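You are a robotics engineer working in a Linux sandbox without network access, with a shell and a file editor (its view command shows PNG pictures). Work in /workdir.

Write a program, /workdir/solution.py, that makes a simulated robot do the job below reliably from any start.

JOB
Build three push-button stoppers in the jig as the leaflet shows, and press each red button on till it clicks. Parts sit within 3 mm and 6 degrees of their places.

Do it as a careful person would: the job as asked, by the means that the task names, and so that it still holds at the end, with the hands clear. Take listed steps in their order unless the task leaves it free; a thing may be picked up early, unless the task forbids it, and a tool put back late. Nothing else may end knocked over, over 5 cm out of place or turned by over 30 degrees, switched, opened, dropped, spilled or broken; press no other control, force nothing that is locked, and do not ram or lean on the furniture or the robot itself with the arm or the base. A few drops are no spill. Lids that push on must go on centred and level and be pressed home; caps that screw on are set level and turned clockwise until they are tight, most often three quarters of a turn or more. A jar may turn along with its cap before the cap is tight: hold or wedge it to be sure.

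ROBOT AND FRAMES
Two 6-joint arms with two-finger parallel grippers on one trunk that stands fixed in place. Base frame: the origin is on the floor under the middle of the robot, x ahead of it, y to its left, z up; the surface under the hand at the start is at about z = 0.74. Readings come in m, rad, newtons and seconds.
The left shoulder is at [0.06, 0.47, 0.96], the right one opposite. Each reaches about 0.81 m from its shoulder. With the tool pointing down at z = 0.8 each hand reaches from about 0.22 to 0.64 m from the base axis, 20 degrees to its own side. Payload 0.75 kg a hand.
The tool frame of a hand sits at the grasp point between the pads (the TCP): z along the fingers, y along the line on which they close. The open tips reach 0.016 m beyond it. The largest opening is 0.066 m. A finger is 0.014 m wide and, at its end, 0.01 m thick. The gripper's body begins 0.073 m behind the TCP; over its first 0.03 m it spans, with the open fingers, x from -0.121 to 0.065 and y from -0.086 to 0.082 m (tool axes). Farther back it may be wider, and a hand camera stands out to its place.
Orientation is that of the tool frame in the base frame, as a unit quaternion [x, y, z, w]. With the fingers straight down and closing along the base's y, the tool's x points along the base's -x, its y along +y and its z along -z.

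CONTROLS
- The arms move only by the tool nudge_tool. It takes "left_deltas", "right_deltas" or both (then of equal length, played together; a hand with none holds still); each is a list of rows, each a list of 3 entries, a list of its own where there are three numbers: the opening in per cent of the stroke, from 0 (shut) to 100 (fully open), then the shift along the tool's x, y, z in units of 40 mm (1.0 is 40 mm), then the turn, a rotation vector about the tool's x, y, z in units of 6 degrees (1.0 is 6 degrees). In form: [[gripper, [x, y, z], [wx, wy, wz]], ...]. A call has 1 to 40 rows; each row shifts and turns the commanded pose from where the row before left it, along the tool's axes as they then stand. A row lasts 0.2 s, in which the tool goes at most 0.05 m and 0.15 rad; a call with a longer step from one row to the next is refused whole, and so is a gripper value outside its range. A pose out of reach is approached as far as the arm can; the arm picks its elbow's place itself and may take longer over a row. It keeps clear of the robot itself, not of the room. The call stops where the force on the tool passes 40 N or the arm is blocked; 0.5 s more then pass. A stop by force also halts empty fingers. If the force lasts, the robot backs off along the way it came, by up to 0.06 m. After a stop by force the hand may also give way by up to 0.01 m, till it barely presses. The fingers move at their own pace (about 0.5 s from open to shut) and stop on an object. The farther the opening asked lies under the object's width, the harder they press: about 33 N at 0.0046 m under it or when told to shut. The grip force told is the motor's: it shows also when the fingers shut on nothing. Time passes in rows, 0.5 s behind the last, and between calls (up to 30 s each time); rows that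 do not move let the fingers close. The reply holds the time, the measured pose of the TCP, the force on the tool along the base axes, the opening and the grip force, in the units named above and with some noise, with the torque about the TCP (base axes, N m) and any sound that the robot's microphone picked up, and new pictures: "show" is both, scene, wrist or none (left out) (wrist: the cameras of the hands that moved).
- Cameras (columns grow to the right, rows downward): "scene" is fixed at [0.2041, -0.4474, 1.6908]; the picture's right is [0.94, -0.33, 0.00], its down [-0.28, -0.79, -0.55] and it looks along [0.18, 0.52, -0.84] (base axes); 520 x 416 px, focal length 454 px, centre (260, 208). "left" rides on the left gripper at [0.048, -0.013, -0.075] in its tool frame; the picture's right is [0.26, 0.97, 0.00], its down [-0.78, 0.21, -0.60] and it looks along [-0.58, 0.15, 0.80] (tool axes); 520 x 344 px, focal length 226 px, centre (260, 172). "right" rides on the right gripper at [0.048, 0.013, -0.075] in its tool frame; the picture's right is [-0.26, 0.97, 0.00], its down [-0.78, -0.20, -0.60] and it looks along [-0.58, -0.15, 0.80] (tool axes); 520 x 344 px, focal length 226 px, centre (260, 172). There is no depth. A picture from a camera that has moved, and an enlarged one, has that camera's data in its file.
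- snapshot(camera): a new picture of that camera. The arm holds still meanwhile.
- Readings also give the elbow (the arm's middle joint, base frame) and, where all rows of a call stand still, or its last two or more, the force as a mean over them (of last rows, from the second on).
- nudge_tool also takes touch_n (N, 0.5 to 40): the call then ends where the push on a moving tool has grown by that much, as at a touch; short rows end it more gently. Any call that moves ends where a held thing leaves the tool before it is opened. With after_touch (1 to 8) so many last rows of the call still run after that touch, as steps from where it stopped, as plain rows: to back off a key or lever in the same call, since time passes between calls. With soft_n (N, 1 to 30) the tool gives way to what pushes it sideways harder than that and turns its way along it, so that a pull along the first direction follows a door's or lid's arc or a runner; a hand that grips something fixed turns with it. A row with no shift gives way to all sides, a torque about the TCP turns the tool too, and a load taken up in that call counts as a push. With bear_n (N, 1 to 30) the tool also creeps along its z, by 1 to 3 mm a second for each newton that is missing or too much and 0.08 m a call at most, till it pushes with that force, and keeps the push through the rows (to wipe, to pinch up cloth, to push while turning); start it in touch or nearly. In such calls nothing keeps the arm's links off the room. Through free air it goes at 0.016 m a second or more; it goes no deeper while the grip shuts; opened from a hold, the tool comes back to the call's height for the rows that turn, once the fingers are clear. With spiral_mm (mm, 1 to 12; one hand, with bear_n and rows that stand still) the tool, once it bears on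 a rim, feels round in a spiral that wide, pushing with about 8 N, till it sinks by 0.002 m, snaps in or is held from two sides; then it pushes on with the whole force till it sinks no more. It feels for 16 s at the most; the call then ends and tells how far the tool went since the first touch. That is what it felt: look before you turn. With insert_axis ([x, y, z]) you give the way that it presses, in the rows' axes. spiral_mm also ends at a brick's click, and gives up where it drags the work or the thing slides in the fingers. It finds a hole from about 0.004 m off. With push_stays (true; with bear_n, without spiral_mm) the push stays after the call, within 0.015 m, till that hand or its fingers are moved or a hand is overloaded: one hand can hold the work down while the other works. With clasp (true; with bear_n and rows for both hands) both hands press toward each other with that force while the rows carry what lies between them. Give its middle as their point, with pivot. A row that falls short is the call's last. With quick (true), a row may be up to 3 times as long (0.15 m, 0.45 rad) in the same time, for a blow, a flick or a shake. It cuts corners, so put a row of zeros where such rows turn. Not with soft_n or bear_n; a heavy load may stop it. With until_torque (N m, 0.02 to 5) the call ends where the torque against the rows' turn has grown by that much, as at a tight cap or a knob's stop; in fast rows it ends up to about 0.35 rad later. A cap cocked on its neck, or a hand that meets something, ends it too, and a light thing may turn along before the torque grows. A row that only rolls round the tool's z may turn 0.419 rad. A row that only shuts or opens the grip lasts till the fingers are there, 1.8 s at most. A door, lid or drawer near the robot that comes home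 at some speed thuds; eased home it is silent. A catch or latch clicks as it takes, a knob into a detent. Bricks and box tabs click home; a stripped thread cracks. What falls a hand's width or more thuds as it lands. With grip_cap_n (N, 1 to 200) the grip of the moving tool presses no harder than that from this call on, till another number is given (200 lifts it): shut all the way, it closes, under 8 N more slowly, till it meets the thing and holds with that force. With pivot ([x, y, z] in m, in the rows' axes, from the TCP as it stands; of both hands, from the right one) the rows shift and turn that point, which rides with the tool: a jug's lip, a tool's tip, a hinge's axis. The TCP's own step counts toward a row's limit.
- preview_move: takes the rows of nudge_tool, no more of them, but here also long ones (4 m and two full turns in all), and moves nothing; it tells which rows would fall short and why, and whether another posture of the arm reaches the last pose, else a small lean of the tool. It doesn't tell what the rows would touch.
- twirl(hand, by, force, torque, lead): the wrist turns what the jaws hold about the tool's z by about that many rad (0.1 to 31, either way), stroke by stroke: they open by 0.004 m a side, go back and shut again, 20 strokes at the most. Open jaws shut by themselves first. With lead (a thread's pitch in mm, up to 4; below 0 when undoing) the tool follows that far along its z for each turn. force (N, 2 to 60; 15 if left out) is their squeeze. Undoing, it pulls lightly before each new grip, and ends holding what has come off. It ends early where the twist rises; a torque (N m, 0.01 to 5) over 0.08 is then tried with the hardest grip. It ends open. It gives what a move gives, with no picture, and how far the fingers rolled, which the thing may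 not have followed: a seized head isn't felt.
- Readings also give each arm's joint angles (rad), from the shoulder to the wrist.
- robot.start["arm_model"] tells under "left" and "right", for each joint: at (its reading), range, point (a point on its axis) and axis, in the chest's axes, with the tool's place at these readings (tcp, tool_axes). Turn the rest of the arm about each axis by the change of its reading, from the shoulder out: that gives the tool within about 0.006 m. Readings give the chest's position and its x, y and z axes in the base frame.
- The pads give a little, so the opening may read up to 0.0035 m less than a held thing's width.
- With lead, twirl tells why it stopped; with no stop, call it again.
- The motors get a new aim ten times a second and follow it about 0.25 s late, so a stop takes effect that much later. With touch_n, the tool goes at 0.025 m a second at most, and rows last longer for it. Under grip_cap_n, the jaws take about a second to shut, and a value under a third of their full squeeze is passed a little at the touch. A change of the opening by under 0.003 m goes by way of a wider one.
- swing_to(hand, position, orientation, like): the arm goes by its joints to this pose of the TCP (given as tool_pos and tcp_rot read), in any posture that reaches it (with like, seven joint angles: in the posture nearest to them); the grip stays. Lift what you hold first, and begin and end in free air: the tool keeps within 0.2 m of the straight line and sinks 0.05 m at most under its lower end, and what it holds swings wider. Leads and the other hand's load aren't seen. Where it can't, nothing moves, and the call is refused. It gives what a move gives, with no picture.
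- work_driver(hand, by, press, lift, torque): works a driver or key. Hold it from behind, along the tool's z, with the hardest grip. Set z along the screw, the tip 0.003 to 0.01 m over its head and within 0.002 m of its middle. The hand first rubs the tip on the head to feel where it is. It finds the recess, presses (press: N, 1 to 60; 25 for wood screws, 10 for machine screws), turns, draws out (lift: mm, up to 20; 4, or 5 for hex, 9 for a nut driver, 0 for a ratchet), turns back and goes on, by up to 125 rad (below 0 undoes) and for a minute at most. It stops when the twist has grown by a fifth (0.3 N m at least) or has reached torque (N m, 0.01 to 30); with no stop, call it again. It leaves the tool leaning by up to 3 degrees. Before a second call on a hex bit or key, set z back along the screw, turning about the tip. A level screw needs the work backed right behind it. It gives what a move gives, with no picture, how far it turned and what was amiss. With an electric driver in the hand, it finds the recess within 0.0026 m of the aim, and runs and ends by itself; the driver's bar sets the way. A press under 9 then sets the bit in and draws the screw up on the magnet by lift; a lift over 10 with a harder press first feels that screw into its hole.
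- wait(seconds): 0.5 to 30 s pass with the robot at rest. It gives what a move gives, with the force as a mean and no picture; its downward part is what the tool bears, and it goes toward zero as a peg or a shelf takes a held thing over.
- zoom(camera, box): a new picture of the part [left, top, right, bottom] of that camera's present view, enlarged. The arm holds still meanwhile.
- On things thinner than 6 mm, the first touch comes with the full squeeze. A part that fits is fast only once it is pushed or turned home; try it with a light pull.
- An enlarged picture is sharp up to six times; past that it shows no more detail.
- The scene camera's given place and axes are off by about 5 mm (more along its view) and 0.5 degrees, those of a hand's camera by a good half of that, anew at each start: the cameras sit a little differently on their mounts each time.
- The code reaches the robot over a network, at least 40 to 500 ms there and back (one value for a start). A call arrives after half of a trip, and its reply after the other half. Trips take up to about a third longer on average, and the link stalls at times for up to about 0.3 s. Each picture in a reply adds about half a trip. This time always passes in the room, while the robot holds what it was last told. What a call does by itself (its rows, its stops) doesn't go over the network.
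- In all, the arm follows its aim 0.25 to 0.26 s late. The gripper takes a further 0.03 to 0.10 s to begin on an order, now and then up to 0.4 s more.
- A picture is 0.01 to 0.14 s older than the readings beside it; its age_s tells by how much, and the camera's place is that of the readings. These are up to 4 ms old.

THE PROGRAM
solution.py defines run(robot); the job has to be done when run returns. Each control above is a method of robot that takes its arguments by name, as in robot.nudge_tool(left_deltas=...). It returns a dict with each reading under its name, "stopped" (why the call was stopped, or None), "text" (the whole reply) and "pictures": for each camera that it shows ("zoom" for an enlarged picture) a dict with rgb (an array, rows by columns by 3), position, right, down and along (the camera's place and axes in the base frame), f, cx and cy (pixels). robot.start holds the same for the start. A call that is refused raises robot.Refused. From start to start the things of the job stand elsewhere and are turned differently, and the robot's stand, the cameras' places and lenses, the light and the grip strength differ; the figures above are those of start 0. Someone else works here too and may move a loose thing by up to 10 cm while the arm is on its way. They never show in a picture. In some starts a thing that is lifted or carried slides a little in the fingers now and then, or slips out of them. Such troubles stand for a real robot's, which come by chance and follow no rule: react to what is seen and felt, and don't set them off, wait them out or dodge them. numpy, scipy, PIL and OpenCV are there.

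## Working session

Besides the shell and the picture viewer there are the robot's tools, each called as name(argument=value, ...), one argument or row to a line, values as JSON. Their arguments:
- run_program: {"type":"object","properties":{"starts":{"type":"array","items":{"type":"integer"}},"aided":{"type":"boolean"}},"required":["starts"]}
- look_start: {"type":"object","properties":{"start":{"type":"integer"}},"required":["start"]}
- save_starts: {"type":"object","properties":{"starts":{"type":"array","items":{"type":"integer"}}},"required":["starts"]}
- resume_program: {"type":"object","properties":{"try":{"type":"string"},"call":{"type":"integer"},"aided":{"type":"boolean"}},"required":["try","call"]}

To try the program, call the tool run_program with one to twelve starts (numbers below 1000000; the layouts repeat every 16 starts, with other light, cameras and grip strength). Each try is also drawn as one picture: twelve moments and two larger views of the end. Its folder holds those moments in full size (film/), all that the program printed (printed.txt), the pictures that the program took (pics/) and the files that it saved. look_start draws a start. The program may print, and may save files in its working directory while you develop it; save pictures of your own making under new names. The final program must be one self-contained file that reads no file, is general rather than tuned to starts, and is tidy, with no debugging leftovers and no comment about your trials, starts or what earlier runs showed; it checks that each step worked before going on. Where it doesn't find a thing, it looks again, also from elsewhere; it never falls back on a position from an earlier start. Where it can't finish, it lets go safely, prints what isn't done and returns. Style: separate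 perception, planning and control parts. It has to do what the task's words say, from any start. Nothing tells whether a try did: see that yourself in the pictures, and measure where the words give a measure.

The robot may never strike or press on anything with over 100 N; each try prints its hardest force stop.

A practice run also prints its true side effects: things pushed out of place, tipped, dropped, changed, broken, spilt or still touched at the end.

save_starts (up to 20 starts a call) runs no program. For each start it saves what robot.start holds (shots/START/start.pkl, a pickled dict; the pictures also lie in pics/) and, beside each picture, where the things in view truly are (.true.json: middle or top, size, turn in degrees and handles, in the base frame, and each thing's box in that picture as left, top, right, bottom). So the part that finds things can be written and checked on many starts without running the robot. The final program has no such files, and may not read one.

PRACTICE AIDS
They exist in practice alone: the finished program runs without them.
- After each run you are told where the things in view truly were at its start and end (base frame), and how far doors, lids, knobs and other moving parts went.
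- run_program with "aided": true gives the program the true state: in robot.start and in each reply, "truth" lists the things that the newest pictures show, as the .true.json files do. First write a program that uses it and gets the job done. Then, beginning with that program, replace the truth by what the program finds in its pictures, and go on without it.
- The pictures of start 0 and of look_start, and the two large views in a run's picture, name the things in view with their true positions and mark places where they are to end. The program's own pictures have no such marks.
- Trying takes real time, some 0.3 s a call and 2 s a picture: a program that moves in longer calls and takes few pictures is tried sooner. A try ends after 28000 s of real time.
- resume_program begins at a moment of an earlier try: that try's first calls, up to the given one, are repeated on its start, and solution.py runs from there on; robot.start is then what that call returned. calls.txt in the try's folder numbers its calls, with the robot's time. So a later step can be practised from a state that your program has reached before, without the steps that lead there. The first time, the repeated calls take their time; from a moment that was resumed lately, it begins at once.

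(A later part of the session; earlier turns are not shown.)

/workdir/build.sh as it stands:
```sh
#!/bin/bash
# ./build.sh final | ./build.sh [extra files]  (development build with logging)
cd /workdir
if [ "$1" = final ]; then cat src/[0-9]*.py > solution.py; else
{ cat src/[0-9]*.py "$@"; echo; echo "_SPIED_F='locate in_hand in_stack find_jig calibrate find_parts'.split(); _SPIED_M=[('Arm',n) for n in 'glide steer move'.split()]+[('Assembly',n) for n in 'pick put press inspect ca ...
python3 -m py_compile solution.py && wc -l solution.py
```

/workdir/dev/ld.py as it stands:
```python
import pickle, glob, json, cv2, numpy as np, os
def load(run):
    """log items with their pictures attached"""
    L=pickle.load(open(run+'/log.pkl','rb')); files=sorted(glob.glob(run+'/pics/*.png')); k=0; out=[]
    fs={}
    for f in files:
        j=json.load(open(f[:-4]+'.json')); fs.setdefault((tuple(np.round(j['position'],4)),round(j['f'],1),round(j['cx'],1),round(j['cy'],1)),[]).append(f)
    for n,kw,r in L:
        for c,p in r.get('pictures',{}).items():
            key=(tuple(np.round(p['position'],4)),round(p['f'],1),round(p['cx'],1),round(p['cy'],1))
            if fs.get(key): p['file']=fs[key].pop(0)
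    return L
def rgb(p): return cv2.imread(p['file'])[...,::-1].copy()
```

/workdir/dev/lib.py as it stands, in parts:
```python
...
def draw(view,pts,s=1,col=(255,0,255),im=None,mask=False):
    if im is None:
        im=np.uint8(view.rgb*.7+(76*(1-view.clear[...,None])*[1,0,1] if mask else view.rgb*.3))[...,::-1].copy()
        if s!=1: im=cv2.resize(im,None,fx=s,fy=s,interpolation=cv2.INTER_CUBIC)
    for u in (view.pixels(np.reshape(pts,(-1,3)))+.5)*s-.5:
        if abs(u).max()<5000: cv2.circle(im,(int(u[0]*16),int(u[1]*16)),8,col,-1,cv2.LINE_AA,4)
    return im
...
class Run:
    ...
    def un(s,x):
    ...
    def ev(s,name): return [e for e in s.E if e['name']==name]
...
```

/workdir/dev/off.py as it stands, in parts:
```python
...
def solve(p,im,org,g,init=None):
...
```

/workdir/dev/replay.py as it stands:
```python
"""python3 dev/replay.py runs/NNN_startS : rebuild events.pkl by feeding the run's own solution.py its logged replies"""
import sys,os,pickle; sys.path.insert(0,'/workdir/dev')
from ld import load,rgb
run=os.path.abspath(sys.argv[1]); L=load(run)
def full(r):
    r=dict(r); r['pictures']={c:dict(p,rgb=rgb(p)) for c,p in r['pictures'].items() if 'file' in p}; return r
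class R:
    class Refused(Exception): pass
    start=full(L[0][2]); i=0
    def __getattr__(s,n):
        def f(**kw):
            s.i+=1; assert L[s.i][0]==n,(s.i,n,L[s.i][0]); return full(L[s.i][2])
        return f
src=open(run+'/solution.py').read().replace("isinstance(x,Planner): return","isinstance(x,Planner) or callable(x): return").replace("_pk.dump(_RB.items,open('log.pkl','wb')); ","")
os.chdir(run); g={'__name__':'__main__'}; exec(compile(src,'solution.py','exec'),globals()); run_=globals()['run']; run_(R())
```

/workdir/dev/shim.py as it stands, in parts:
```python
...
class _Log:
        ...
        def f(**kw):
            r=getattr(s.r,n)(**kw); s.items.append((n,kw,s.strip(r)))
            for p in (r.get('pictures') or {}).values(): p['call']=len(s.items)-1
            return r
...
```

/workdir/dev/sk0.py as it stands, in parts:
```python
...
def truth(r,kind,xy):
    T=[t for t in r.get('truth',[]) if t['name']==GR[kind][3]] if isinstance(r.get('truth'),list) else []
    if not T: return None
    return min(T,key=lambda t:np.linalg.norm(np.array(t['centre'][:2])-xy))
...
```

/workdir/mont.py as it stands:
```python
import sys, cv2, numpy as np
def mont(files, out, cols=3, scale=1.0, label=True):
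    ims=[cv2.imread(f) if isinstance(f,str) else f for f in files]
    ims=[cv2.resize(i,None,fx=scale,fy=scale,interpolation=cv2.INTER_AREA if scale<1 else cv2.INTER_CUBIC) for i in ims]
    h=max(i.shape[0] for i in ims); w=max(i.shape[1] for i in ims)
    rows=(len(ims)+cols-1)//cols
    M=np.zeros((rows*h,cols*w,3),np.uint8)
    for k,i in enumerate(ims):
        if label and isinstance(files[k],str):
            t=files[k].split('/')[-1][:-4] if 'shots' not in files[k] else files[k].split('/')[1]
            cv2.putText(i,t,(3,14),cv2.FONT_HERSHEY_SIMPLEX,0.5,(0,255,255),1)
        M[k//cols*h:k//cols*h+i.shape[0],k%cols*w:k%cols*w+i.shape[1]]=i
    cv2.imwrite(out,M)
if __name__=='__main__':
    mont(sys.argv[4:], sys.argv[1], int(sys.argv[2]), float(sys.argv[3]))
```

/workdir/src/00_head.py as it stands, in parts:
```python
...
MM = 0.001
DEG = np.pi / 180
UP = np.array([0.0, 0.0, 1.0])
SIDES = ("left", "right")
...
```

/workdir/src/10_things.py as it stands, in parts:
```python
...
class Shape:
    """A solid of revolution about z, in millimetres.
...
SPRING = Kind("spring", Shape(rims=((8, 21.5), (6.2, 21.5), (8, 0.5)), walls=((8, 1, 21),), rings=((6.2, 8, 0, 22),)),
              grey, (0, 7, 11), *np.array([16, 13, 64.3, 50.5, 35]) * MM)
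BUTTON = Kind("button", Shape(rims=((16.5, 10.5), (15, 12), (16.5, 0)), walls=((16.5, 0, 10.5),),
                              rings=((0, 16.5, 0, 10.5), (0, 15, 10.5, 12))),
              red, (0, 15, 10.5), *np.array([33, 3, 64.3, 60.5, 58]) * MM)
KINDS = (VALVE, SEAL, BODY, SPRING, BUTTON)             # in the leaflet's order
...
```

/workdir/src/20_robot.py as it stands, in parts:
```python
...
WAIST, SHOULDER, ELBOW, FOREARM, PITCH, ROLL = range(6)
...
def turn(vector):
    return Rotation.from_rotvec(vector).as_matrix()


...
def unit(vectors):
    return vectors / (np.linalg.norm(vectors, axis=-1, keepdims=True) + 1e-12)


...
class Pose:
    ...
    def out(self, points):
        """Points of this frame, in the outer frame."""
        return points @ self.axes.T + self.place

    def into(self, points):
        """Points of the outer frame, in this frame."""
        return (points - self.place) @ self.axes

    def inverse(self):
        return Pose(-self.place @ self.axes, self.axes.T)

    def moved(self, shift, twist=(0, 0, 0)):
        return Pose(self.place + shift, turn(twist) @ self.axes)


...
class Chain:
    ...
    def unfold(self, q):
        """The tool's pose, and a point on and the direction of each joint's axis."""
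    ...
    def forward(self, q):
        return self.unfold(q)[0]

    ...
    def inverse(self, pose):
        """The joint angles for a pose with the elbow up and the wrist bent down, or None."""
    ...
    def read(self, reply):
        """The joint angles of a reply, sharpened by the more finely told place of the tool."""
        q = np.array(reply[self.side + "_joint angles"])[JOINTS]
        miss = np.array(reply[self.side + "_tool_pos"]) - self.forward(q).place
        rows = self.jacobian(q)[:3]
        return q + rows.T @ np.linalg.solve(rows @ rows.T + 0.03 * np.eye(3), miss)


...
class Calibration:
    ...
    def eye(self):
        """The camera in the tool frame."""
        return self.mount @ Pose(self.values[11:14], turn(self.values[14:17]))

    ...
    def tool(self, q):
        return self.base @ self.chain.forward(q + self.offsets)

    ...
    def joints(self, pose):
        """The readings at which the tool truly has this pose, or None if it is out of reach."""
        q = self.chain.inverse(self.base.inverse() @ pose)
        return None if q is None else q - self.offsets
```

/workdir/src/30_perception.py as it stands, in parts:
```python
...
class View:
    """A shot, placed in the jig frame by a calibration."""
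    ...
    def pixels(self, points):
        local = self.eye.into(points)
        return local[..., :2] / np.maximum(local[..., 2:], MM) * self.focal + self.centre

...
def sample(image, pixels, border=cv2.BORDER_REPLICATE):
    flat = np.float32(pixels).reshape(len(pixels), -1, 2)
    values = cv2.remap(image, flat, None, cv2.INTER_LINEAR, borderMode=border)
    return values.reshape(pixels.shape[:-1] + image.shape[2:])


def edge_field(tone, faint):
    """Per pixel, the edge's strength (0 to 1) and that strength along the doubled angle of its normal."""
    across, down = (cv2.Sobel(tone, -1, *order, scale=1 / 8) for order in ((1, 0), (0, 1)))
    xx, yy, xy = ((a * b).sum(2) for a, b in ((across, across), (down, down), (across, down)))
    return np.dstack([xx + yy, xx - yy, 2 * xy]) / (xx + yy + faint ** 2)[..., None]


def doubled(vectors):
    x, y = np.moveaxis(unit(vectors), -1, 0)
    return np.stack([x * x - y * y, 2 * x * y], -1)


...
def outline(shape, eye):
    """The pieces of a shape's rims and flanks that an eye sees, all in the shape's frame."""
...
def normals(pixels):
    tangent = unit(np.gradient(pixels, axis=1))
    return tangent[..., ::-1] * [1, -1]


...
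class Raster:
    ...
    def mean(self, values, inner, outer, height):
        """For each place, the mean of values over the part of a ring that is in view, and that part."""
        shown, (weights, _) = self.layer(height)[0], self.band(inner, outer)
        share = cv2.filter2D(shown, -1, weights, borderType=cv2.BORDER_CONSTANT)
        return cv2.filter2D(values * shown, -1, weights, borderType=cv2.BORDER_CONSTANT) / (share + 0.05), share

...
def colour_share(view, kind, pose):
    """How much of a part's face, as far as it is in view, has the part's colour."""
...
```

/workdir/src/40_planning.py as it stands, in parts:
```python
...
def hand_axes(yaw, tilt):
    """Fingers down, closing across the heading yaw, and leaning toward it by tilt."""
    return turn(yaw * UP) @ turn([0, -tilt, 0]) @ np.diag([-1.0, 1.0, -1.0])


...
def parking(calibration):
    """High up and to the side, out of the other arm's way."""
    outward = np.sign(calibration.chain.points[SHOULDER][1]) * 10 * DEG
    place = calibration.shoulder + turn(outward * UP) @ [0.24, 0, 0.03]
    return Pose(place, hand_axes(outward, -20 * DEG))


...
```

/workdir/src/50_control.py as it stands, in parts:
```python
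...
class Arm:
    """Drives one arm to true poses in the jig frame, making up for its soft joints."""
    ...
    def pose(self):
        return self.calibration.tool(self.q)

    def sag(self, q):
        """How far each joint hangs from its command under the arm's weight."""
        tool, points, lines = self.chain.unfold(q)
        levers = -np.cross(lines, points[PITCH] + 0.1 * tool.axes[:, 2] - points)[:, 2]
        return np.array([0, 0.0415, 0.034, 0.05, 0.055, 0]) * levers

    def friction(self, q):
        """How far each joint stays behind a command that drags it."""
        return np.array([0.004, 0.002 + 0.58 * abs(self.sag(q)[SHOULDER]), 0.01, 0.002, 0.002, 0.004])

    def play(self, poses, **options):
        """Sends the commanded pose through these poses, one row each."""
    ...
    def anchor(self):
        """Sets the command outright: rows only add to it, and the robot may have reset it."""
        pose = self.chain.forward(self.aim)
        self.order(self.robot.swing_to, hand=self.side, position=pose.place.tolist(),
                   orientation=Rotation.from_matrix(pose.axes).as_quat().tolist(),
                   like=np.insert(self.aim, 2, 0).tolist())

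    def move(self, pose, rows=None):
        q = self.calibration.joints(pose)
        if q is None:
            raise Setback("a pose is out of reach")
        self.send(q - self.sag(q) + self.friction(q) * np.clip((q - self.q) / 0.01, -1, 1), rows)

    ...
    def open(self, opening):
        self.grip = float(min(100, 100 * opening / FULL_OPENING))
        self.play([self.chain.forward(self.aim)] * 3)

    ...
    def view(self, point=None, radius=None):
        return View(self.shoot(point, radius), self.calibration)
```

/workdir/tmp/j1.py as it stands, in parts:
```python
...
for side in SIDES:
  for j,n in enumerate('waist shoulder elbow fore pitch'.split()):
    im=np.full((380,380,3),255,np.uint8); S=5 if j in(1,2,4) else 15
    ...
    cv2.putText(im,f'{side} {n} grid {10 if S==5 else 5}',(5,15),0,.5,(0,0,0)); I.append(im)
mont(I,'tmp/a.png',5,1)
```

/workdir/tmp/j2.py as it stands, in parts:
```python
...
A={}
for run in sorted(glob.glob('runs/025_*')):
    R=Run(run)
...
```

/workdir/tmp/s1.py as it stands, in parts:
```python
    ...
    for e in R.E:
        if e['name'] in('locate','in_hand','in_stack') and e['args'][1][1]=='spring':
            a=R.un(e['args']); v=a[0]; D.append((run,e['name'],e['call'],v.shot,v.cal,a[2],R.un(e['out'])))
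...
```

```bash
cd /workdir && cat > dev/x_cycle.py <<'E'


def main(rb):
    A={s:Arm(rb,s) for s in SIDES}; out=[]
    for a in A.values(): a.anchor(); a.move(parking(a.calibration))
    rng=np.random.default_rng(int(abs(rb.start['left_tool_pos'][0])*1e4)); pt=np.array([.002,0,.03])
    for side,a in A.items():
        sg=1 if side=='left' else -1
        for r,tilt in ((.42,0),(.53,0),(.58,5),(.65,24)):
            for amp,n,hold in ((25,3,0),(25,8,0),(25,5,3),(14,5,0)):
                h=-sg*rng.uniform(.6,1.); P=a.calibration.shoulder*[1,1,0]+turn(h*UP)@[r+rng.uniform(-.01,.01),0,0]; ax=hand_axes(h,tilt*DEG)
                over=lambda z:Pose(P+z*UP-ax@pt,ax)
                a.move(over(.11)); a.anchor(); a.move(over(.085),rows=5); low=a.chain.forward(a.aim); T=[]; off=np.zeros(3)
                def rec(): T.append(np.r_[turn(-h*UP)@(a.pose.out(pt)-P),a.q,turn(-h*UP)@off])
                rec()
                for k in range(7):
                    if k==4: off=turn(h*UP)@np.array([.002,.002,0])*rng.choice([-1,1],3)
                    e=lambda n:(1-np.cos(np.linspace(0,np.pi,n+1)[1:]))/2
                    deep=8 if k==6 else 0
                    path=[low.moved(off+amp*MM*s*UP) for s in e(3)]+[low.moved(off+(amp-(amp+deep)*s)*MM*UP) for s in e(n)]; path+=[path[-1]]*hold
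                    a.play(path); a.aim=a.chain.inverse(path[-1]); rec()
                out.append((side,r,(amp,n,hold),np.array(T)))
        a.move(over(.12)); a.move(parking(a.calibration))
    _pk.dump(out,open('x.pkl','wb'))
E
./build.sh dev/x_cycle.py
```

```text
1319 solution.py
```

run_program(
  starts=[0,6],
  aided=true,
)

```text
start 0: the program ran to its end; ended at 727 s after 328 calls; force stops 0; side effects: none; picture: runs/026_start0/film.png
truly, at the start (base frame, m): stopper valve middle [0.337, 0.426, 0.765], turned 36.0 degrees; valve seal middle [0.517, 0.176, 0.746], turned -111.0 degrees; stopper body middle [0.41, 0.278, 0.76], turned 9.0 degrees; button spring middle [0.396, -0.154, 0.751], turned -143.0 degrees; stopper valve middle [0.608, 0.211, 0.765], turned -72.0 degrees; valve seal middle [0.664, 0.324, 0.746], turned 94.0 degrees; stopper body middle [0.345, -0.078, 0.76], turned -3.0 degrees; button spring middle [0.558, -0.066, 0.751], turned 16.0 degrees; stopper valve middle [0.603, 0.054, 0.765], turned 33.0 degrees; valve seal middle [0.494, 0.297, 0.746], turned -173.0 degrees; stopper body middle [0.623, -0.222, 0.76], turned 177.0 degrees; button spring middle [0.394, -0.239, 0.751], turned -16.0 degrees; push button middle [0.351, -0.161, 0.746], turned -99.0 degrees; push button middle [0.461, -0.225, 0.746], turned 172.0 degrees; push button middle [0.474, -0.301, 0.746], turned -73.0 degrees
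truly, at the end (base frame, m): stopper valve middle [0.337, 0.426, 0.765], turned 36.0 degrees; valve seal middle [0.517, 0.176, 0.746], turned -111.0 degrees; stopper body middle [0.41, 0.278, 0.76], turned 9.0 degrees; button spring middle [0.396, -0.154, 0.751], turned -143.0 degrees; stopper valve middle [0.608, 0.211, 0.765], turned -72.0 degrees; valve seal middle [0.664, 0.324, 0.746], turned 94.0 degrees; stopper body middle [0.345, -0.078, 0.76], turned -3.0 degrees; button spring middle [0.558, -0.066, 0.751], turned 16.0 degrees; stopper valve middle [0.603, 0.054, 0.765], turned 33.0 degrees; valve seal middle [0.494, 0.297, 0.746], turned -173.0 degrees; stopper body middle [0.623, -0.222, 0.76], turned 177.0 degrees; button spring middle [0.394, -0.239, 0.751], turned -16.0 degrees; push button middle [0.351, -0.161, 0.746], turned -99.0 degrees; push button middle [0.461, -0.225, 0.746], turned 172.0 degrees; push button middle [0.474, -0.301, 0.746], turned -73.0 degrees; ribbed pressure screw middle [0.375, 0.615, 0.753], turned -90.0 degrees
calls 329 real 711 cpu 4

start 6: the program ran to its end; ended at 770 s after 328 calls; force stops 0; side effects: none; picture: runs/026_start6/film.png
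truly, at the start (base frame, m): stopper valve middle [0.423, 0.26, 0.765], turned -169.0 degrees; valve seal middle [0.468, 0.187, 0.746], turned 84.0 degrees; stopper body middle [0.551, 0.039, 0.76], turned 84.0 degrees; button spring middle [0.617, -0.225, 0.751], turned 176.0 degrees; stopper valve middle [0.34, 0.158, 0.765], turned -149.0 degrees; valve seal middle [0.345, -0.026, 0.746], turned -59.0 degrees; stopper body middle [0.565, -0.055, 0.76], turned -130.0 degrees; button spring middle [0.562, -0.301, 0.751], turned 14.0 degrees; stopper valve middle [0.441, 0.346, 0.765], turned -70.0 degrees; valve seal middle [0.591, 0.138, 0.746], turned -45.0 degrees; stopper body middle [0.583, -0.16, 0.76], turned 7.0 degrees; button spring middle [0.468, -0.252, 0.751], turned -69.0 degrees; push button middle [0.502, -0.177, 0.746], turned 27.0 degrees; push button middle [0.41, -0.313, 0.746], turned 161.0 degrees; push button middle [0.376, -0.14, 0.746], turned 155.0 degrees
truly, at the end (base frame, m): stopper valve middle [0.369, 0.306, 0.765], turned -170.0 degrees; valve seal middle [0.468, 0.187, 0.746], turned 84.0 degrees; stopper body middle [0.551, 0.039, 0.76], turned 84.0 degrees; button spring middle [0.617, -0.225, 0.751], turned 176.0 degrees; stopper valve middle [0.34, 0.158, 0.765], turned -149.0 degrees; valve seal middle [0.345, -0.026, 0.746], turned -59.0 degrees; stopper body middle [0.565, -0.055, 0.76], turned -130.0 degrees; button spring middle [0.562, -0.301, 0.751], turned 14.0 degrees; stopper valve middle [0.441, 0.346, 0.765], turned -70.0 degrees; valve seal middle [0.591, 0.138, 0.746], turned -45.0 degrees; stopper body middle [0.583, -0.16, 0.76], turned 7.0 degrees; button spring middle [0.468, -0.252, 0.751], turned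 -69.0 degrees; push button middle [0.502, -0.177, 0.746], turned 27.0 degrees; push button middle [0.41, -0.313, 0.746], turned 161.0 degrees; push button middle [0.376, -0.14, 0.746], turned 155.0 degrees; ribbed pressure screw middle [0.375, 0.565, 0.753], turned -90.0 degrees
calls 329 real 757 cpu 4
```

```bash
cd /workdir && cat > tmp/x4.py <<'E'
exec(open('dev/lib.py').read())
np.set_printoptions(precision=1)
P={};Q={}
for run in glob.glob('runs/026_*'):
    for side,r,name,T in pickle.load(open(run+'/x.pkl','rb')):
        P.setdefault(name,[]).append(T*1e3); Q.setdefault(r,[]).append(T*1e3)
for G in P,Q:
  for k,v in sorted(G.items()):
    v=np.array(v); p=v[:,:,:3]-v[:,:,9:]; m=p[:,2:5].mean(1)
    print(k,'bias',m.mean(0)-[0,0,85],'sd',m.std(0),'| repeat sd',np.sqrt(p[:,2:5].var(1,ddof=1).mean(0)),'| first-mean',np.sqrt(((p[:,1]-m)**2).mean(0)),'| shifted',np.sqrt(((p[:,5]-m)**2).mean(0)),np.sqrt(((p[:,6]-m)**2).mean(0)),'| deep',np.sqrt(((p[:,7]-p[:,6]+[0,0,8])**2).mean(0)))
E
python3 tmp/x4.py
```

```text
(14, 5, 0) bias [-1.3  0.  -2.6] sd [0.4 0.7 1.1] | repeat sd [0.5 0.1 0.7] | first-mean [0.4 0.2 0.7] | shifted [1.1 1.8 4.4] [1.2 1.7 4. ] | deep [1.3 0.2 4. ]
(25, 3, 0) bias [-0.9  0.3 -1.6] sd [0.4 0.6 1.4] | repeat sd [0.6 0.1 1.1] | first-mean [1.  0.3 1.4] | shifted [0.9 1.7 1.8] [0.8 1.6 1.5] | deep [1.  0.3 1.9]
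(25, 5, 3) bias [-1.   0.  -2.5] sd [0.6 0.7 1.2] | repeat sd [0.6 0.1 1.1] | first-mean [0.7 0.2 1. ] | shifted [1.  1.7 3. ] [0.9 1.6 2.5] | deep [0.7 0.2 2.3]
(25, 8, 0) bias [-0.8 -0.1 -2.8] sd [0.9 0.6 1. ] | repeat sd [0.6 0.1 0.8] | first-mean [1.  0.2 1.5] | shifted [0.7 1.9 2. ] [1.  1.8 2.1] | deep [0.9 0.2 2.9]
0.42 bias [-1.  -0.1 -1.2] sd [0.5 0.5 0.5] | repeat sd [0.4 0.1 0.4] | first-mean [0.7 0.2 0.6] | shifted [0.6 1.5 0.8] [0.7 1.4 0.8] | deep [0.7 0.2 0.7]
0.53 bias [-0.8 -0.  -2.5] sd [0.7 0.6 0.7] | repeat sd [0.6 0.1 0.8] | first-mean [0.9 0.3 1.1] | shifted [0.9 1.7 1.7] [0.8 1.6 1.7] | deep [0.9 0.2 2.5]
0.58 bias [-1.2  0.2 -2.8] sd [0.7 0.7 1.7] | repeat sd [0.8 0.1 1.4] | first-mean [1.1 0.2 1.6] | shifted [1.1 1.8 4.1] [1.3 1.7 3.7] | deep [1.2 0.3 3.8]
0.65 bias [-0.9  0.2 -3. ] sd [0.6 0.7 1.1] | repeat sd [0.4 0.1 0.8] | first-mean [0.5 0.3 1.3] | shifted [1.1 2.1 3.9] [1.1 1.9 3.4] | deep [1.1 0.3 3.5]
```

```bash
cd /workdir; cat > tmp/j5.py <<'E'
exec(open('dev/lib.py').read())
np.set_printoptions(precision=1)
D=[]
for run in sorted(glob.glob('runs/025_*')):
    R=Run(run)
    for x in R.ev('move'):
        if 'err' in x: continue
        a=x['args'][0]; c=replace(R.cal[a[1]],values=a[4]); A=Arm.__new__(Arm); A.chain=c.chain; qs=c.joints(R.un(x['args'][1])); q=c.chain.read(R.L[x['end']-1][2])
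        aim=qs-A.sag(qs)+A.friction(qs)*np.clip((qs-a[2])/.01,-1,1); tool,points,lines=c.chain.unfold(q); lev=-np.cross(lines,points[PITCH]+.1*tool.axes[:,2]-points)[:,2]
        if qs[ELBOW]>.45: D.append((int(run[-1])*2+(a[1]=='left'),x['kw'].get('rows') or 0,a[2],a[3],qs,aim,q,lev))
pickle.dump(D,open('tmp/moves.pkl','wb')); print(len(D))
who,rows,q0,a0,qs,aim,q,lev=map(np.array,zip(*D)); I=[]
for sel,nm in ((rows>=5,'down'),(rows==0,'long')):
  for j,n in enumerate('waist shoulder elbow fore pitch'.split()):
    d=(q-q0)[:,j]; m=sel&(abs(d)>.012); s=np.sign(d); L=lev[:,j]
    X=np.c_[np.ones(len(d)),L,s,s*abs(L)][m]; y=(aim-q)[m,j]*1e3
    if m.sum()>20:
        b=np.linalg.solve(X.T@X+1e-3*np.eye(4),X.T@y); r=y-X@b; per=[np.mean((r*s[m])[who[m]==w]) for w in range(16) if (who[m]==w).sum()>3]
        print(nm,n,m.sum(),'pos',(s[m]>0).mean().round(2),'const,sag,fric,fric*lever',b,'lever',L[m].mean().round(2),'resid',r.std().round(1),'per-arm fric sd',np.std(per).round(1),'now',((qs-q)[m,j]*1e3).mean().round(1),((qs-q)[m,j]*1e3).std().round(1))
    im=np.full((380,380,3),255,np.uint8); S=8
    for t in range(-20,21,5): cv2.line(im,(0,190+t*S),(380,190+t*S),(220,)*3 if t else (0,0,0)); cv2.line(im,(190+t*S,0),(190+t*S,380),(220,)*3 if t else (0,0,0))
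    for u,v in zip((qs-q0)[sel,j],(q-qs)[sel,j]): cv2.circle(im,(int(190+40*np.arcsinh(u/.01)),int(190-v*1e3*S)),2,(200,0,0),-1)
    cv2.putText(im,f'{nm} {n}: miss (grid 5) vs asinh(dq/10)',(5,15),0,.5,(0,0,0)); I.append(im)
mont(I,'tmp/a.png',5,1)
E
python3 tmp/j5.py
```

```text
1662
down shoulder 221 pos 1.0 const,sag,fric,fric*lever [-11.  -20.   14.9  -3.3] lever 0.49 resid 3.4 per-arm fric sd 1.3 now -0.9 3.5
down elbow 228 pos 0.76 const,sag,fric,fric*lever [  0.7 -43.8   7.9 -10.7] lever 0.27 resid 7.6 per-arm fric sd 1.7 now -4.2 8.3
down fore 23 pos 0.35 const,sag,fric,fric*lever [  0.8 -78.4  -2.1  78.4] lever 0.01 resid 4.7 per-arm fric sd 0.0 now 1.4 5.3
down pitch 249 pos 0.07 const,sag,fric,fric*lever [-0.7 17.4 -1.  52.8] lever 0.01 resid 5.4 per-arm fric sd 1.5 now 2.4 5.4
long waist 857 pos 0.51 const,sag,fric,fric*lever [-2.7  0.   5.   0. ] lever 0.0 resid 19.6 per-arm fric sd 0.8 now -2.6 19.4
long shoulder 1239 pos 0.31 const,sag,fric,fric*lever [  3.2 -47.   -5.   36. ] lever 0.47 resid 9.4 per-arm fric sd 1.6 now 1.6 9.4
long elbow 1260 pos 0.42 const,sag,fric,fric*lever [-12.5   1.7   0.8  19.9] lever 0.27 resid 15.6 per-arm fric sd 2.0 now -2.2 16.0
long fore 382 pos 0.47 const,sag,fric,fric*lever [  0.3 -31.2   0.3  58.1] lever 0.0 resid 11.3 per-arm fric sd 1.5 now 0.4 11.3
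long pitch 1247 pos 0.6 const,sag,fric,fric*lever [   1.3 -104.4    0.1   56. ] lever -0.01 resid 10.8 per-arm fric sd 1.1 now 1.3 10.8
```

View /workdir/tmp/a.png

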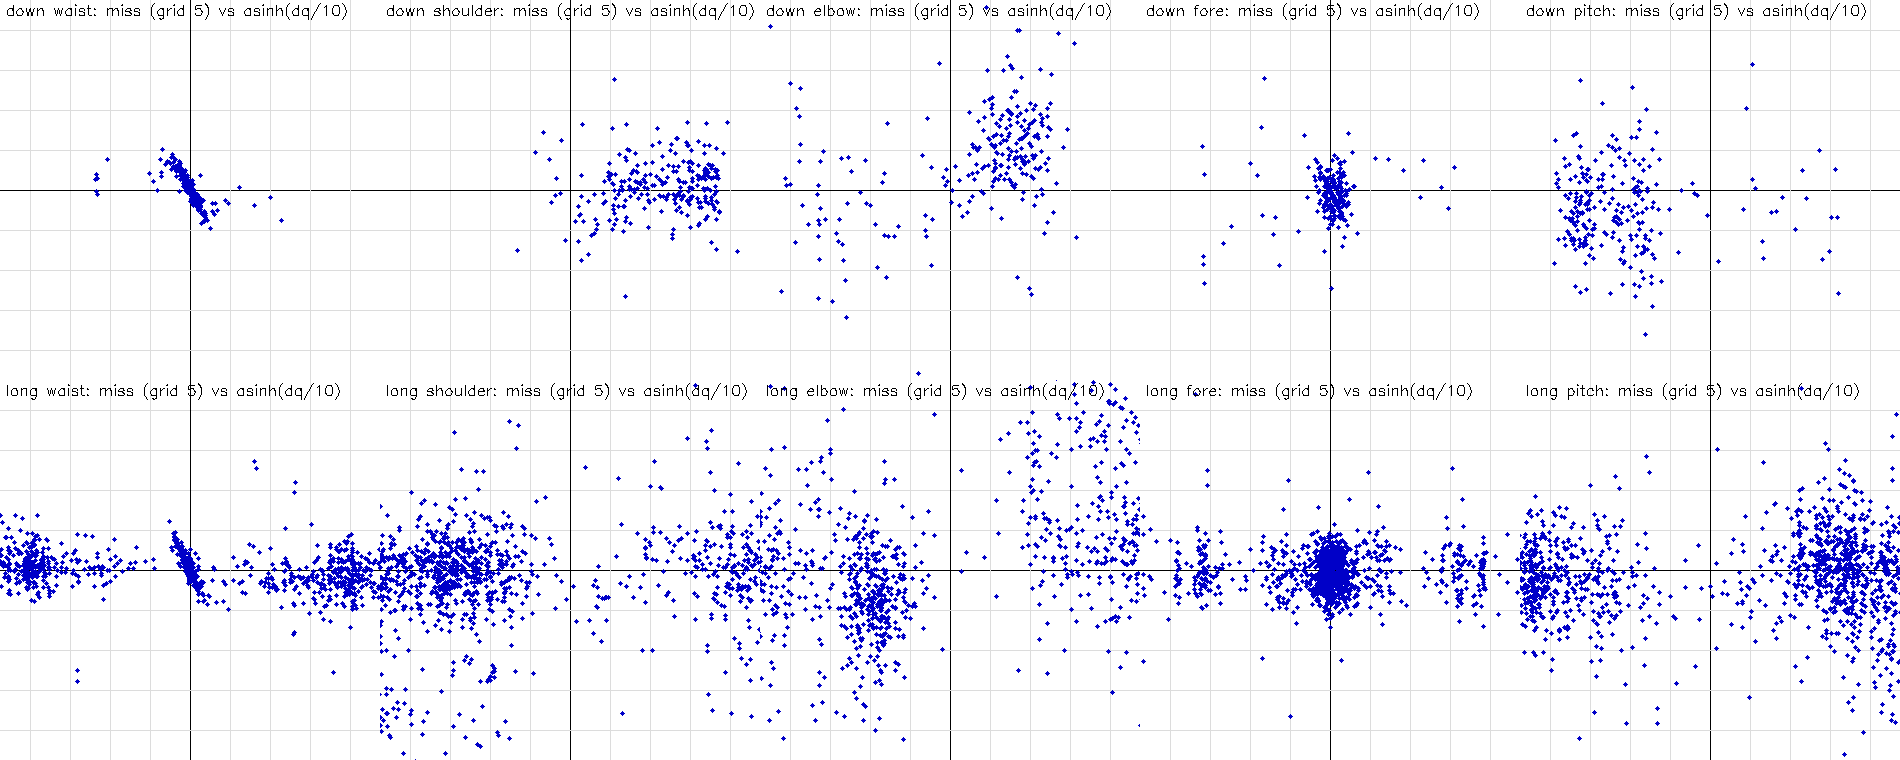

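```bash
cd /workdir && cat > tmp/x5.py <<'E'
exec(open('dev/lib.py').read())
np.set_printoptions(precision=1,linewidth=220)
V=[]
for run in glob.glob('runs/026_*'):
    for side,r,name,T in pickle.load(open(run+'/x.pkl','rb')): V.append((r,name,T*1e3))
for r in (.42,.53,.58,.65):
    v=np.array([T for a,n,T in V if a==r]); print(r,'T0',v[:,0,:3].mean(0)-[0,0,85],v[:,0,:3].std(0),'T1',v[:,1,:3].mean(0)-[0,0,85],v[:,1,:3].std(0),'T3',v[:,3,:3].std(0),'joint repeat sd',np.sqrt(v[:,1:5,3:9].var(1,ddof=1).mean(0)),'T0-T3 joints',(v[:,0,3:9]-v[:,3,3:9]).mean(0),(v[:,0,3:9]-v[:,3,3:9]).std(0))
v=np.array([T for a,n,T in V]); d=(v[:,1:5,3:9]-v[:,1:5,3:9].mean(1,keepdims=True)).reshape(-1,6); print(np.corrcoef(d[:,[1,2,4]].T))
who,rows,q0,a0,qs,aim,q,lev=map(np.array,zip(*pickle.load(open('tmp/moves.pkl','rb'))))
for n in (5,6):
    m=rows==n; e=(q-qs)[m][:,[1,2,4]]*1e3; print(n,m.sum(),e.mean(0),e.std(0),np.corrcoef(e.T).round(2).tolist())
m=rows==5
for w in range(16):
    if (m&(who==w)).sum()>3: print(w,((q-qs)[m&(who==w)][:12,4]*1e3).round().astype(int),((q-qs)[m&(who==w)][:12,2]*1e3).round().astype(int))
E
python3 tmp/x5.py
```

```text
0.42 T0 [-0.9 -0.2 -0.8] [0.5 0.6 0.5] T1 [-0.7 -0.2 -0.9] [0.6 0.6 0.6] T3 [0.5 0.5 0.6] joint repeat sd [0.3 1.4 2.1 0.3 1.7 0.4] T0-T3 joints [ 0.  -1.4  0.7 -0.2 -0.8 -0.1] [0.7 2.2 3.5 1.2 3.6 1.5]
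0.53 T0 [-0.7  0.  -1.5] [0.7 0.8 0.8] T1 [-0.8  0.  -2. ] [1.  0.8 0.8] T3 [1.  0.6 1. ] joint repeat sd [0.3 1.3 3.3 0.4 2.2 0.5] T0-T3 joints [-0.1 -2.6  1.6  0.4 -1.1  0.2] [0.7 2.6 5.9 1.4 4.8 0.9]
0.58 T0 [-1.   0.2 -1.7] [0.7 1.  1.3] T1 [-0.9  0.2 -2.2] [0.9 0.9 1.8] T3 [0.8 0.7 1.4] joint repeat sd [0.3 1.  5.3 0.1 3.1 0.4] T0-T3 joints [ 0.3 -3.4  3.3 -0.2 -2.5  0.1] [0.5 2.5 8.2 0.6 5.8 0.9]
0.65 T0 [-0.8  0.3 -2. ] [0.7 1.1 1.2] T1 [-0.8  0.3 -2.4] [0.7 0.8 1.4] T3 [0.6 0.7 1.1] joint repeat sd [0.2 1.1 3.  0.7 2.5 0.5] T0-T3 joints [-0.2 -2.4  2.8  1.1 -2.6 -0.4] [0.5 1.7 4.2 2.2 3.2 1.3]
[[ 1.  -0.5  0.3]
 [-0.5  1.  -0.9]
 [ 0.3 -0.9  1. ]]
5 137 [-0.1  5.4 -3.5] [3.7 7.7 5.6] [[1.0, -0.77, 0.73], [-0.77, 1.0, -0.88], [0.73, -0.88, 1.0]]
6 123 [ 1.1  2.  -0.9] [3.8 7.8 5.5] [[1.0, -0.79, 0.75], [-0.79, 1.0, -0.76], [0.75, -0.76, 1.0]]
0 [ -3  10   0 -18  -3  -6  -1] [  3 -13   1  23   8  11   4]
1 [ -2 -12  -2  -2   0  -5   3  -6   0  -7] [ 0 15  4  3  0  6 -4  9  5  2]
3 [ -2   3   1   8 -11  -8 -12  -7  -6   2  -1 -12] [  8   8   0 -11  30   9  20  15  12   9   1  17]
4 [ -9 -12   7 -15   0 -25] [14 16 -5 20  3 29]
5 [ -5  -9  -7  -6   0 -11  -8   0  -2   3  -8  -2] [ 5 14  4  2  0 15 12  2  3  1  7  1]
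6 [ -4  -2 -12   0  -5] [ 5 -3 26  1  3]
7 [-6 -7  5 -7 -7 -2 13  3 -3 -3 -1  1] [  6   8  -6   9  11   6 -12   4   4   6   5   2]
9 [-4  2 -2 -2  0 -5 -4 -4  0  0  1 -4] [ 5 -1  7  5  3  7  7  6  3  3  1 -1]
10 [ -9 -10  -6  -3 -12  -6] [10 12  4  3 24 11]
11 [ -3  -8  -4  -8 -10   2  -6  -1   0   5] [ 3  7  5  5 11 -3  8  4  2 -2]
12 [ -6  -7  -4  -2  -4   0   4  -1 -11  -6  16] [  6   8   7   2   4  -1  -9   1   9  10 -23]
13 [ 0  3 -8 -9 -1 -3] [-3  1  9 16 -6  9]
14 [-1  2 -8 -2 -4 -9  5 -6 -3 -3  4 -1] [ 3  4 10 -1  3 15  1  6  6  1 -2  3]
15 [-13   1  -9  -6  -6] [18  1  8 10  9]
```

```bash
cd /workdir; cat > tmp/k1.py <<'E'
exec(open('dev/lib.py').read())
np.set_printoptions(precision=1)
A={};I=[];D=[]
for run in sys.argv[1:]:
    R=Run(run)
    for e in R.ev('in_stack'):
        v,k,st=R.un(e['args']); o=R.un(e['out']); d=(o.pose.place-st.nest-k.seat*UP)*1e3
        t=min([p for p,_ in R.truth(e['call']-1,k)]+[np.ones(3)],key=lambda p:np.linalg.norm(p-st.nest)); t=(t-st.nest-k.seat*UP)*1e3
        cs=[colour_share(v,kk,Pose(st.place+kk.seat*UP)) for kk in KINDS]
        A.setdefault(k.name,[]).append([*d,*t,o.support,o.seen,*cs]); D.append((run,e['call'],v.shot,v.cal,k.name,st.nest,st.place))
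        if len(A[k.name]) in (2,6,9,13,18):
            im=cv2.resize(draw(v,o.pose.out(outline(k.shape,o.pose.into(v.eye.place))[:,2]),col=(0,255,0)),(520,344)); cv2.putText(im,f"{d} s{o.support:.2f}",(5,335),0,.6,(0,255,255),2); I.append((KINDS.index(k),im))
for k,v in A.items():
    v=np.array(v); print(k,len(v),'fit mean',v[:,:3].mean(0),'sd',v[:,:3].std(0),'zmax',v[:,2].max().round(1),'true max',np.abs(v[:,3:6][abs(v[:,3])<50]).max(0),'support min',v[:,6].min().round(2),'seen',v[:,7].min().round(2),'colour min/max',v[:,8:].min(0).round(2).tolist(),v[:,8:].max(0).round(2).tolist())
mont([im for _,im in sorted(I,key=lambda x:x[0])],'tmp/a.png',5,.7); pickle.dump(D,open('tmp/stacks.pkl','wb'))
E
python3 tmp/k1.py runs/025_*
```

```text
valve 24 fit mean [ 0.3 -0.2  0. ] sd [0.5 0.6 0.9] zmax 1.6 true max [1.  1.  0.4] support min 0.58 seen 1.0 colour min/max [0.81, 0.0, 0.0, 0.97, 0.0] [0.99, 0.0, 0.25, 0.99, 0.01]
seal 23 fit mean [-0.2  0.5  0.5] sd [0.7 0.5 0.3] zmax 1.2 true max [1.  1.  0.4] support min 0.82 seen 1.0 colour min/max [0.0, 0.87, 0.02, 0.8, 0.0] [0.19, 0.92, 0.35, 0.85, 0.01]
body 21 fit mean [-0.2 -0.1  0.2] sd [0.8 0.7 0.3] zmax 0.9 true max [1.  1.  0.2] support min 0.65 seen 1.0 colour min/max [0.04, 0.0, 0.65, 0.95, 0.04] [0.18, 0.01, 0.95, 0.99, 0.27]
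spring 21 fit mean [ 0.3 -0.1 -1.5] sd [0.7 0.7 0.9] zmax 0.5 true max [2. 2. 0.] support min 0.52 seen 1.0 colour min/max [0.03, 0.0, 0.65, 0.99, 0.01] [0.32, 0.1, 0.88, 0.99, 0.21]
button 20 fit mean [-0.2 -0.3  2.2] sd [0.5 0.7 0.3] zmax 2.9 true max [ 4.  1. 10.] support min 0.51 seen 1.0 colour min/max [0.0, 0.0, 0.08, 0.0, 0.93] [0.05, 0.01, 0.34, 0.99, 0.99]
```

View /workdir/tmp/a.png

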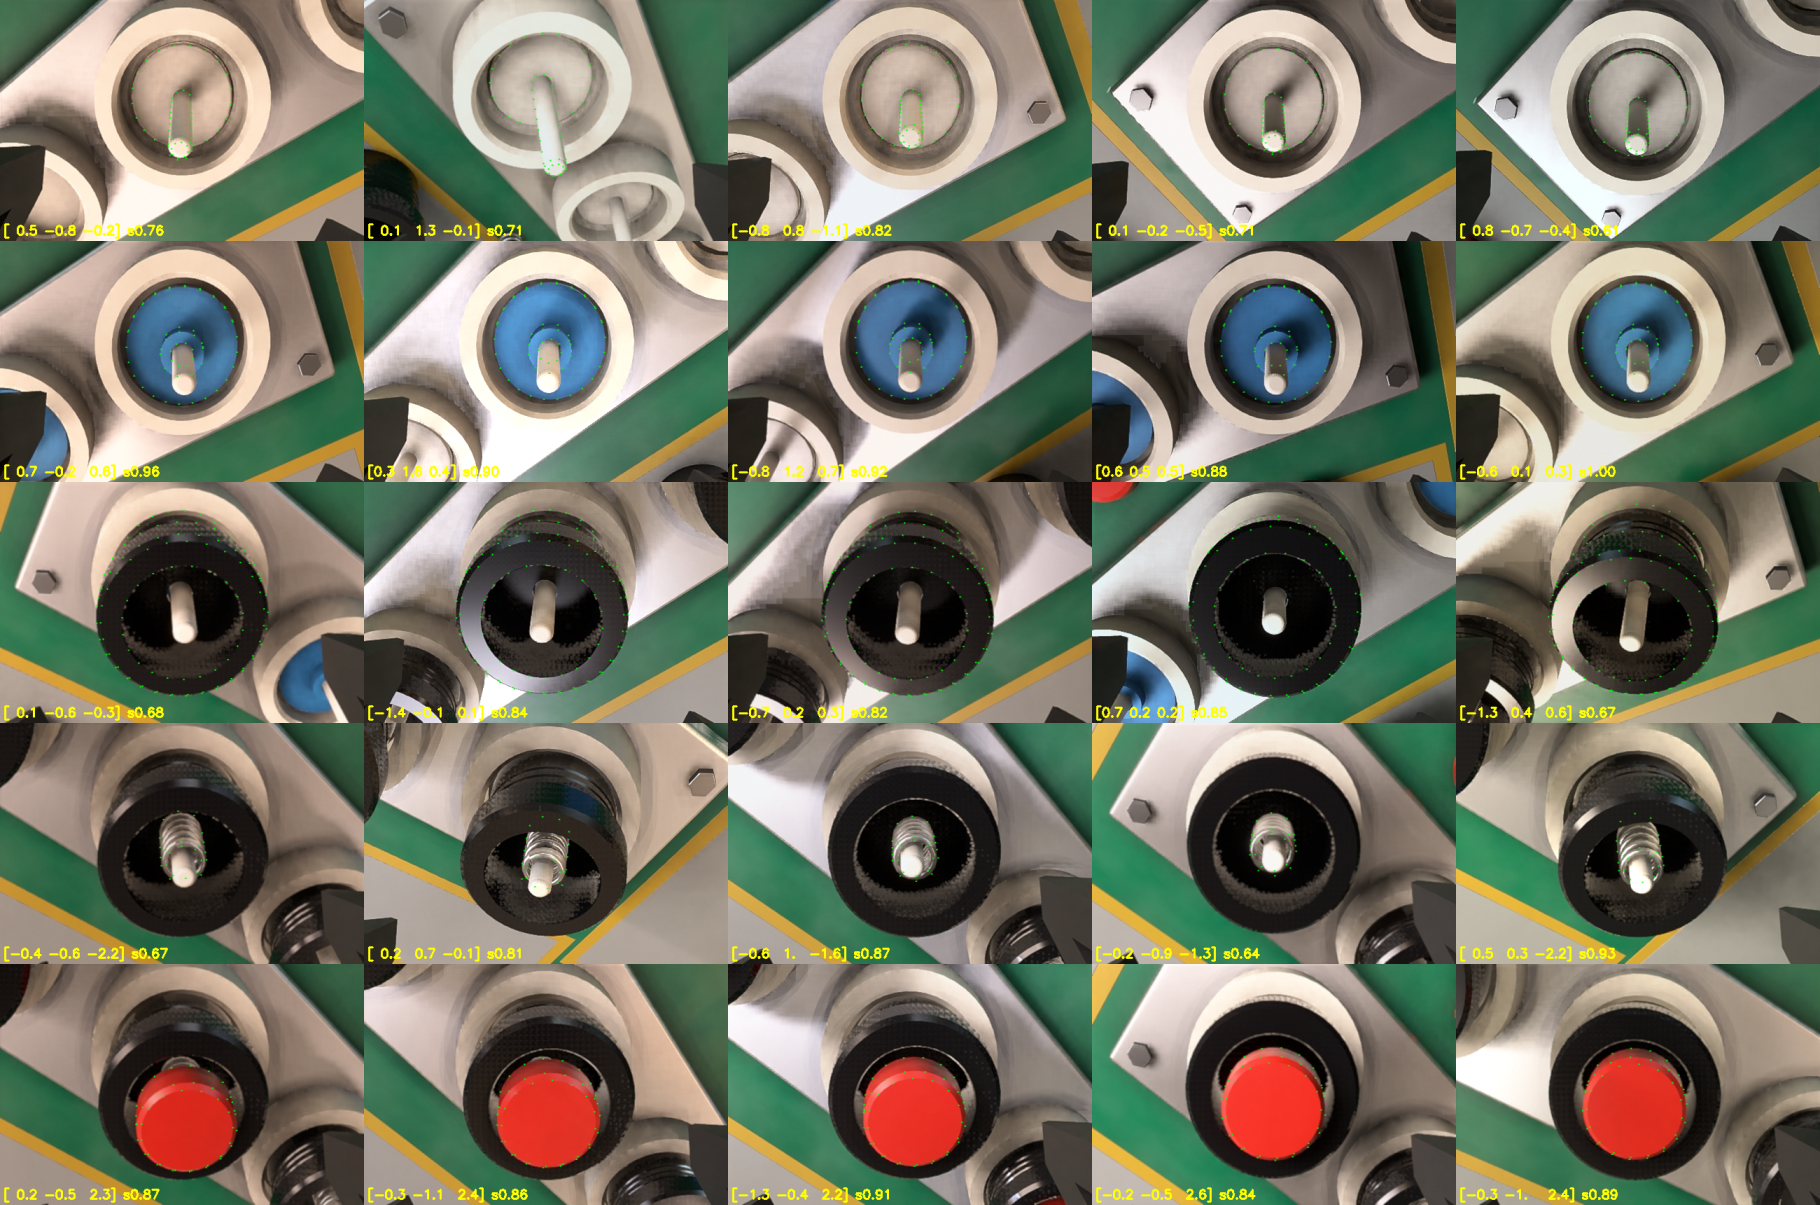

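```bash
cd /workdir && cat > tmp/coil.py <<'E'
COILS = Shape(rims=tuple(product((7.4, 6.6), np.linspace(0.8, 21.2, 9))), walls=((7.6, 1, 21),), rings=((6.6, 7.4, 0, 22),))
PAR=dict(halo=1.2,hpx=1.5,faint=5,sm=.35,wh=1.,wo=1.,we=.0)
def fit_coils(view, guess, shifts):
    wires = view.pixels(guess.out(outline(COILS, guess.into(view.eye.place))))[:, ::2]
    middle = guess.out(SPRING.shape.height / 2 * UP)
    scale = view.scale(middle)
    hull = cv2.convexHull(np.float32(wires.reshape(-1, 2)))[:, 0]
    border = np.concatenate([np.linspace(a, b, 1 + int(np.linalg.norm(b - a) / (2 * MM * scale)), endpoint=False)
                             for a, b in zip(hull, np.roll(hull, -1, 0))])
    calm = border + normals(border[None])[0] * np.sign((normals(border[None])[0]*(border-border.mean(0))).sum()) * (PAR['halo'] * MM * scale + PAR['hpx'])
    edges = cv2.GaussianBlur(edge_field(view.tone, PAR['faint']), (0, 0), PAR['sm'] * MM * scale)
    moves = view.pixels(middle + shifts) - view.pixels(middle)
    def mean(values,pixels):
        shown=sample(view.clear,pixels,cv2.BORDER_CONSTANT); ax=tuple(range(1,shown.ndim)); return (values*shown).mean(ax)/(shown.mean(ax)+.1)
    on=wires + moves[:, None, None]; off=calm+moves[:,None]; f=sample(edges,on)
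    score = PAR['wo']*mean((f[...,1:] * doubled(normals(wires))).sum(-1),on)+PAR['we']*mean(f[...,0],on) - PAR['wh']*mean(sample(edges[..., 0], off),off)
    return score
def grid(r,s):
    a=np.arange(-r,r+s/2,s); return np.array([(x,y,0) for x in a for y in a if np.hypot(x,y)<=r])
E
cat > tmp/s3.py <<'E'
exec(open('dev/lib.py').read()); exec(open('tmp/coil.py').read())
np.set_printoptions(precision=1)
D=pickle.load(open('tmp/springs.pkl','rb')); V=[(run,call,View(sh,cal),near,t) for run,call,sh,cal,near,t in D]; G=grid(.012,.0005)
for ch in ({},dict(wh=.5),dict(we=.5),dict(faint=10),dict(faint=3),dict(sm=.2),dict(sm=.6),dict(halo=.8,hpx=1)):
    old=dict(PAR); PAR.update(ch); E=[];F=[]
    for run,call,v,near,t in V:
        s=fit_coils(v,Pose(near),G); p=near+G[s.argmax()]
        if np.linalg.norm(t-near)<.012: ray=unit((t-v.eye.place)*[1,1,0]); E.append([(p-t)@ray*1e3,np.cross(ray,p-t)[2]*1e3,s.max()])
        else: F.append(s.max())
    E=np.array(E); print(ch,len(E),'mean',E[:,:2].mean(0),'sd',E[:,:2].std(0),'max',abs(E[:,:2]).max(0),'score',np.percentile(E[:,2],[0,10,50]).round(2).tolist(),'false',np.round(F,2).tolist()); PAR.update(old)
E
python3 tmp/s3.py; python3 - <<'E'
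exec(open('/workdir/dev/lib.py').read())
for run in sorted(glob.glob('/workdir/runs/025_*')):
    R=Run(run)
    for e in R.ev('in_stack'):
        if e['args'][1][1]=='button':
            st=R.un(e['args'][2]); print(run[-1],e['call'],[((p-st.nest)*1e3).round().tolist()+[t] for p,t in R.truth(e['call']-1,BUTTON) if np.linalg.norm((p-st.nest)[:2])<.03],round(R.un(e['out']).support,2),end=' | ')
E
```

```text
{} 35 mean [ 0.7 -0.5] sd [0.9 0.9] max [3.6 4.3] score [0.06, 0.09, 0.18] false [-0.01, -0.0]
{'wh': 0.5} 35 mean [ 0.7 -0.4] sd [0.9 0.9] max [3.6 4.3] score [0.18, 0.24, 0.32] false [0.03, -0.0]
{'we': 0.5} 35 mean [ 0.6 -0.4] sd [0.9 0.9] max [3.6 4.3] score [0.4, 0.43, 0.54] false [0.07, -0.0]
{'faint': 10} 35 mean [ 0.6 -0.4] sd [1.  0.9] max [3.6 4.3] score [0.14, 0.14, 0.23] false [-0.01, -0.0]
{'faint': 3} 35 mean [ 1.  -0.6] sd [1.  0.9] max [3.6 4.6] score [-0.08, 0.0, 0.12] false [-0.02, -0.01]
{'sm': 0.2} 35 mean [ 0.6 -0.5] sd [1.  0.9] max [3.6 4.3] score [0.07, 0.11, 0.2] false [-0.01, -0.0]
{'sm': 0.6} 35 mean [ 0.9 -0.5] sd [0.9 0.9] max [3.6 4.3] score [0.02, 0.04, 0.15] false [-0.02, -0.0]
{'halo': 0.8, 'hpx': 1} 35 mean [ 1.4 -0.5] sd [1.9 0.9] max [5.1 4.5] score [-0.03, 0.0, 0.11] false [-0.02, -0.0]
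0 578 [[0.0, -1.0, 59.0, 0]] 0.86 | 0 613 [[1.0, 0.0, 59.0, 0]] 0.87 | 0 654 [[4.0, -0.0, 48.0, 35]] 0.51 | 2 626 [[-1.0, 1.0, 59.0, 0]] 0.98 | 2 663 [[0.0, 1.0, 59.0, 0]] 0.9 | 2 702 [[0.0, 0.0, 59.0, 0]] 0.86 | 3 600 [[1.0, 0.0, 59.0, 0]] 0.89 | 3 637 [[-1.0, 1.0, 59.0, 0]] 0.93 | 3 672 [[0.0, 0.0, 59.0, 0]] 0.91 | 4 676 [[1.0, -0.0, 59.0, 0]] 0.95 | 4 717 [[0.0, -0.0, 59.0, 0]] 0.91 | 4 753 [[0.0, 0.0, 59.0, 0]] 0.93 | 5 745 [[0.0, 0.0, 59.0, 0]] 0.84 | 5 779 [[0.0, -0.0, 59.0, 0]] 0.98 | 6 635 [[-1.0, -1.0, 59.0, 0]] 0.93 | 6 670 [[0.0, 0.0, 59.0, 0]] 0.89 | 6 713 [[0.0, -0.0, 59.0, 0]] 0.91 | 7 583 [[0.0, -1.0, 59.0, 0]] 0.89 | 7 617 [[0.0, -1.0, 59.0, 0]] 0.91 | 7 654 [[0.0, 1.0, 59.0, 0]] 0.91 | 
```

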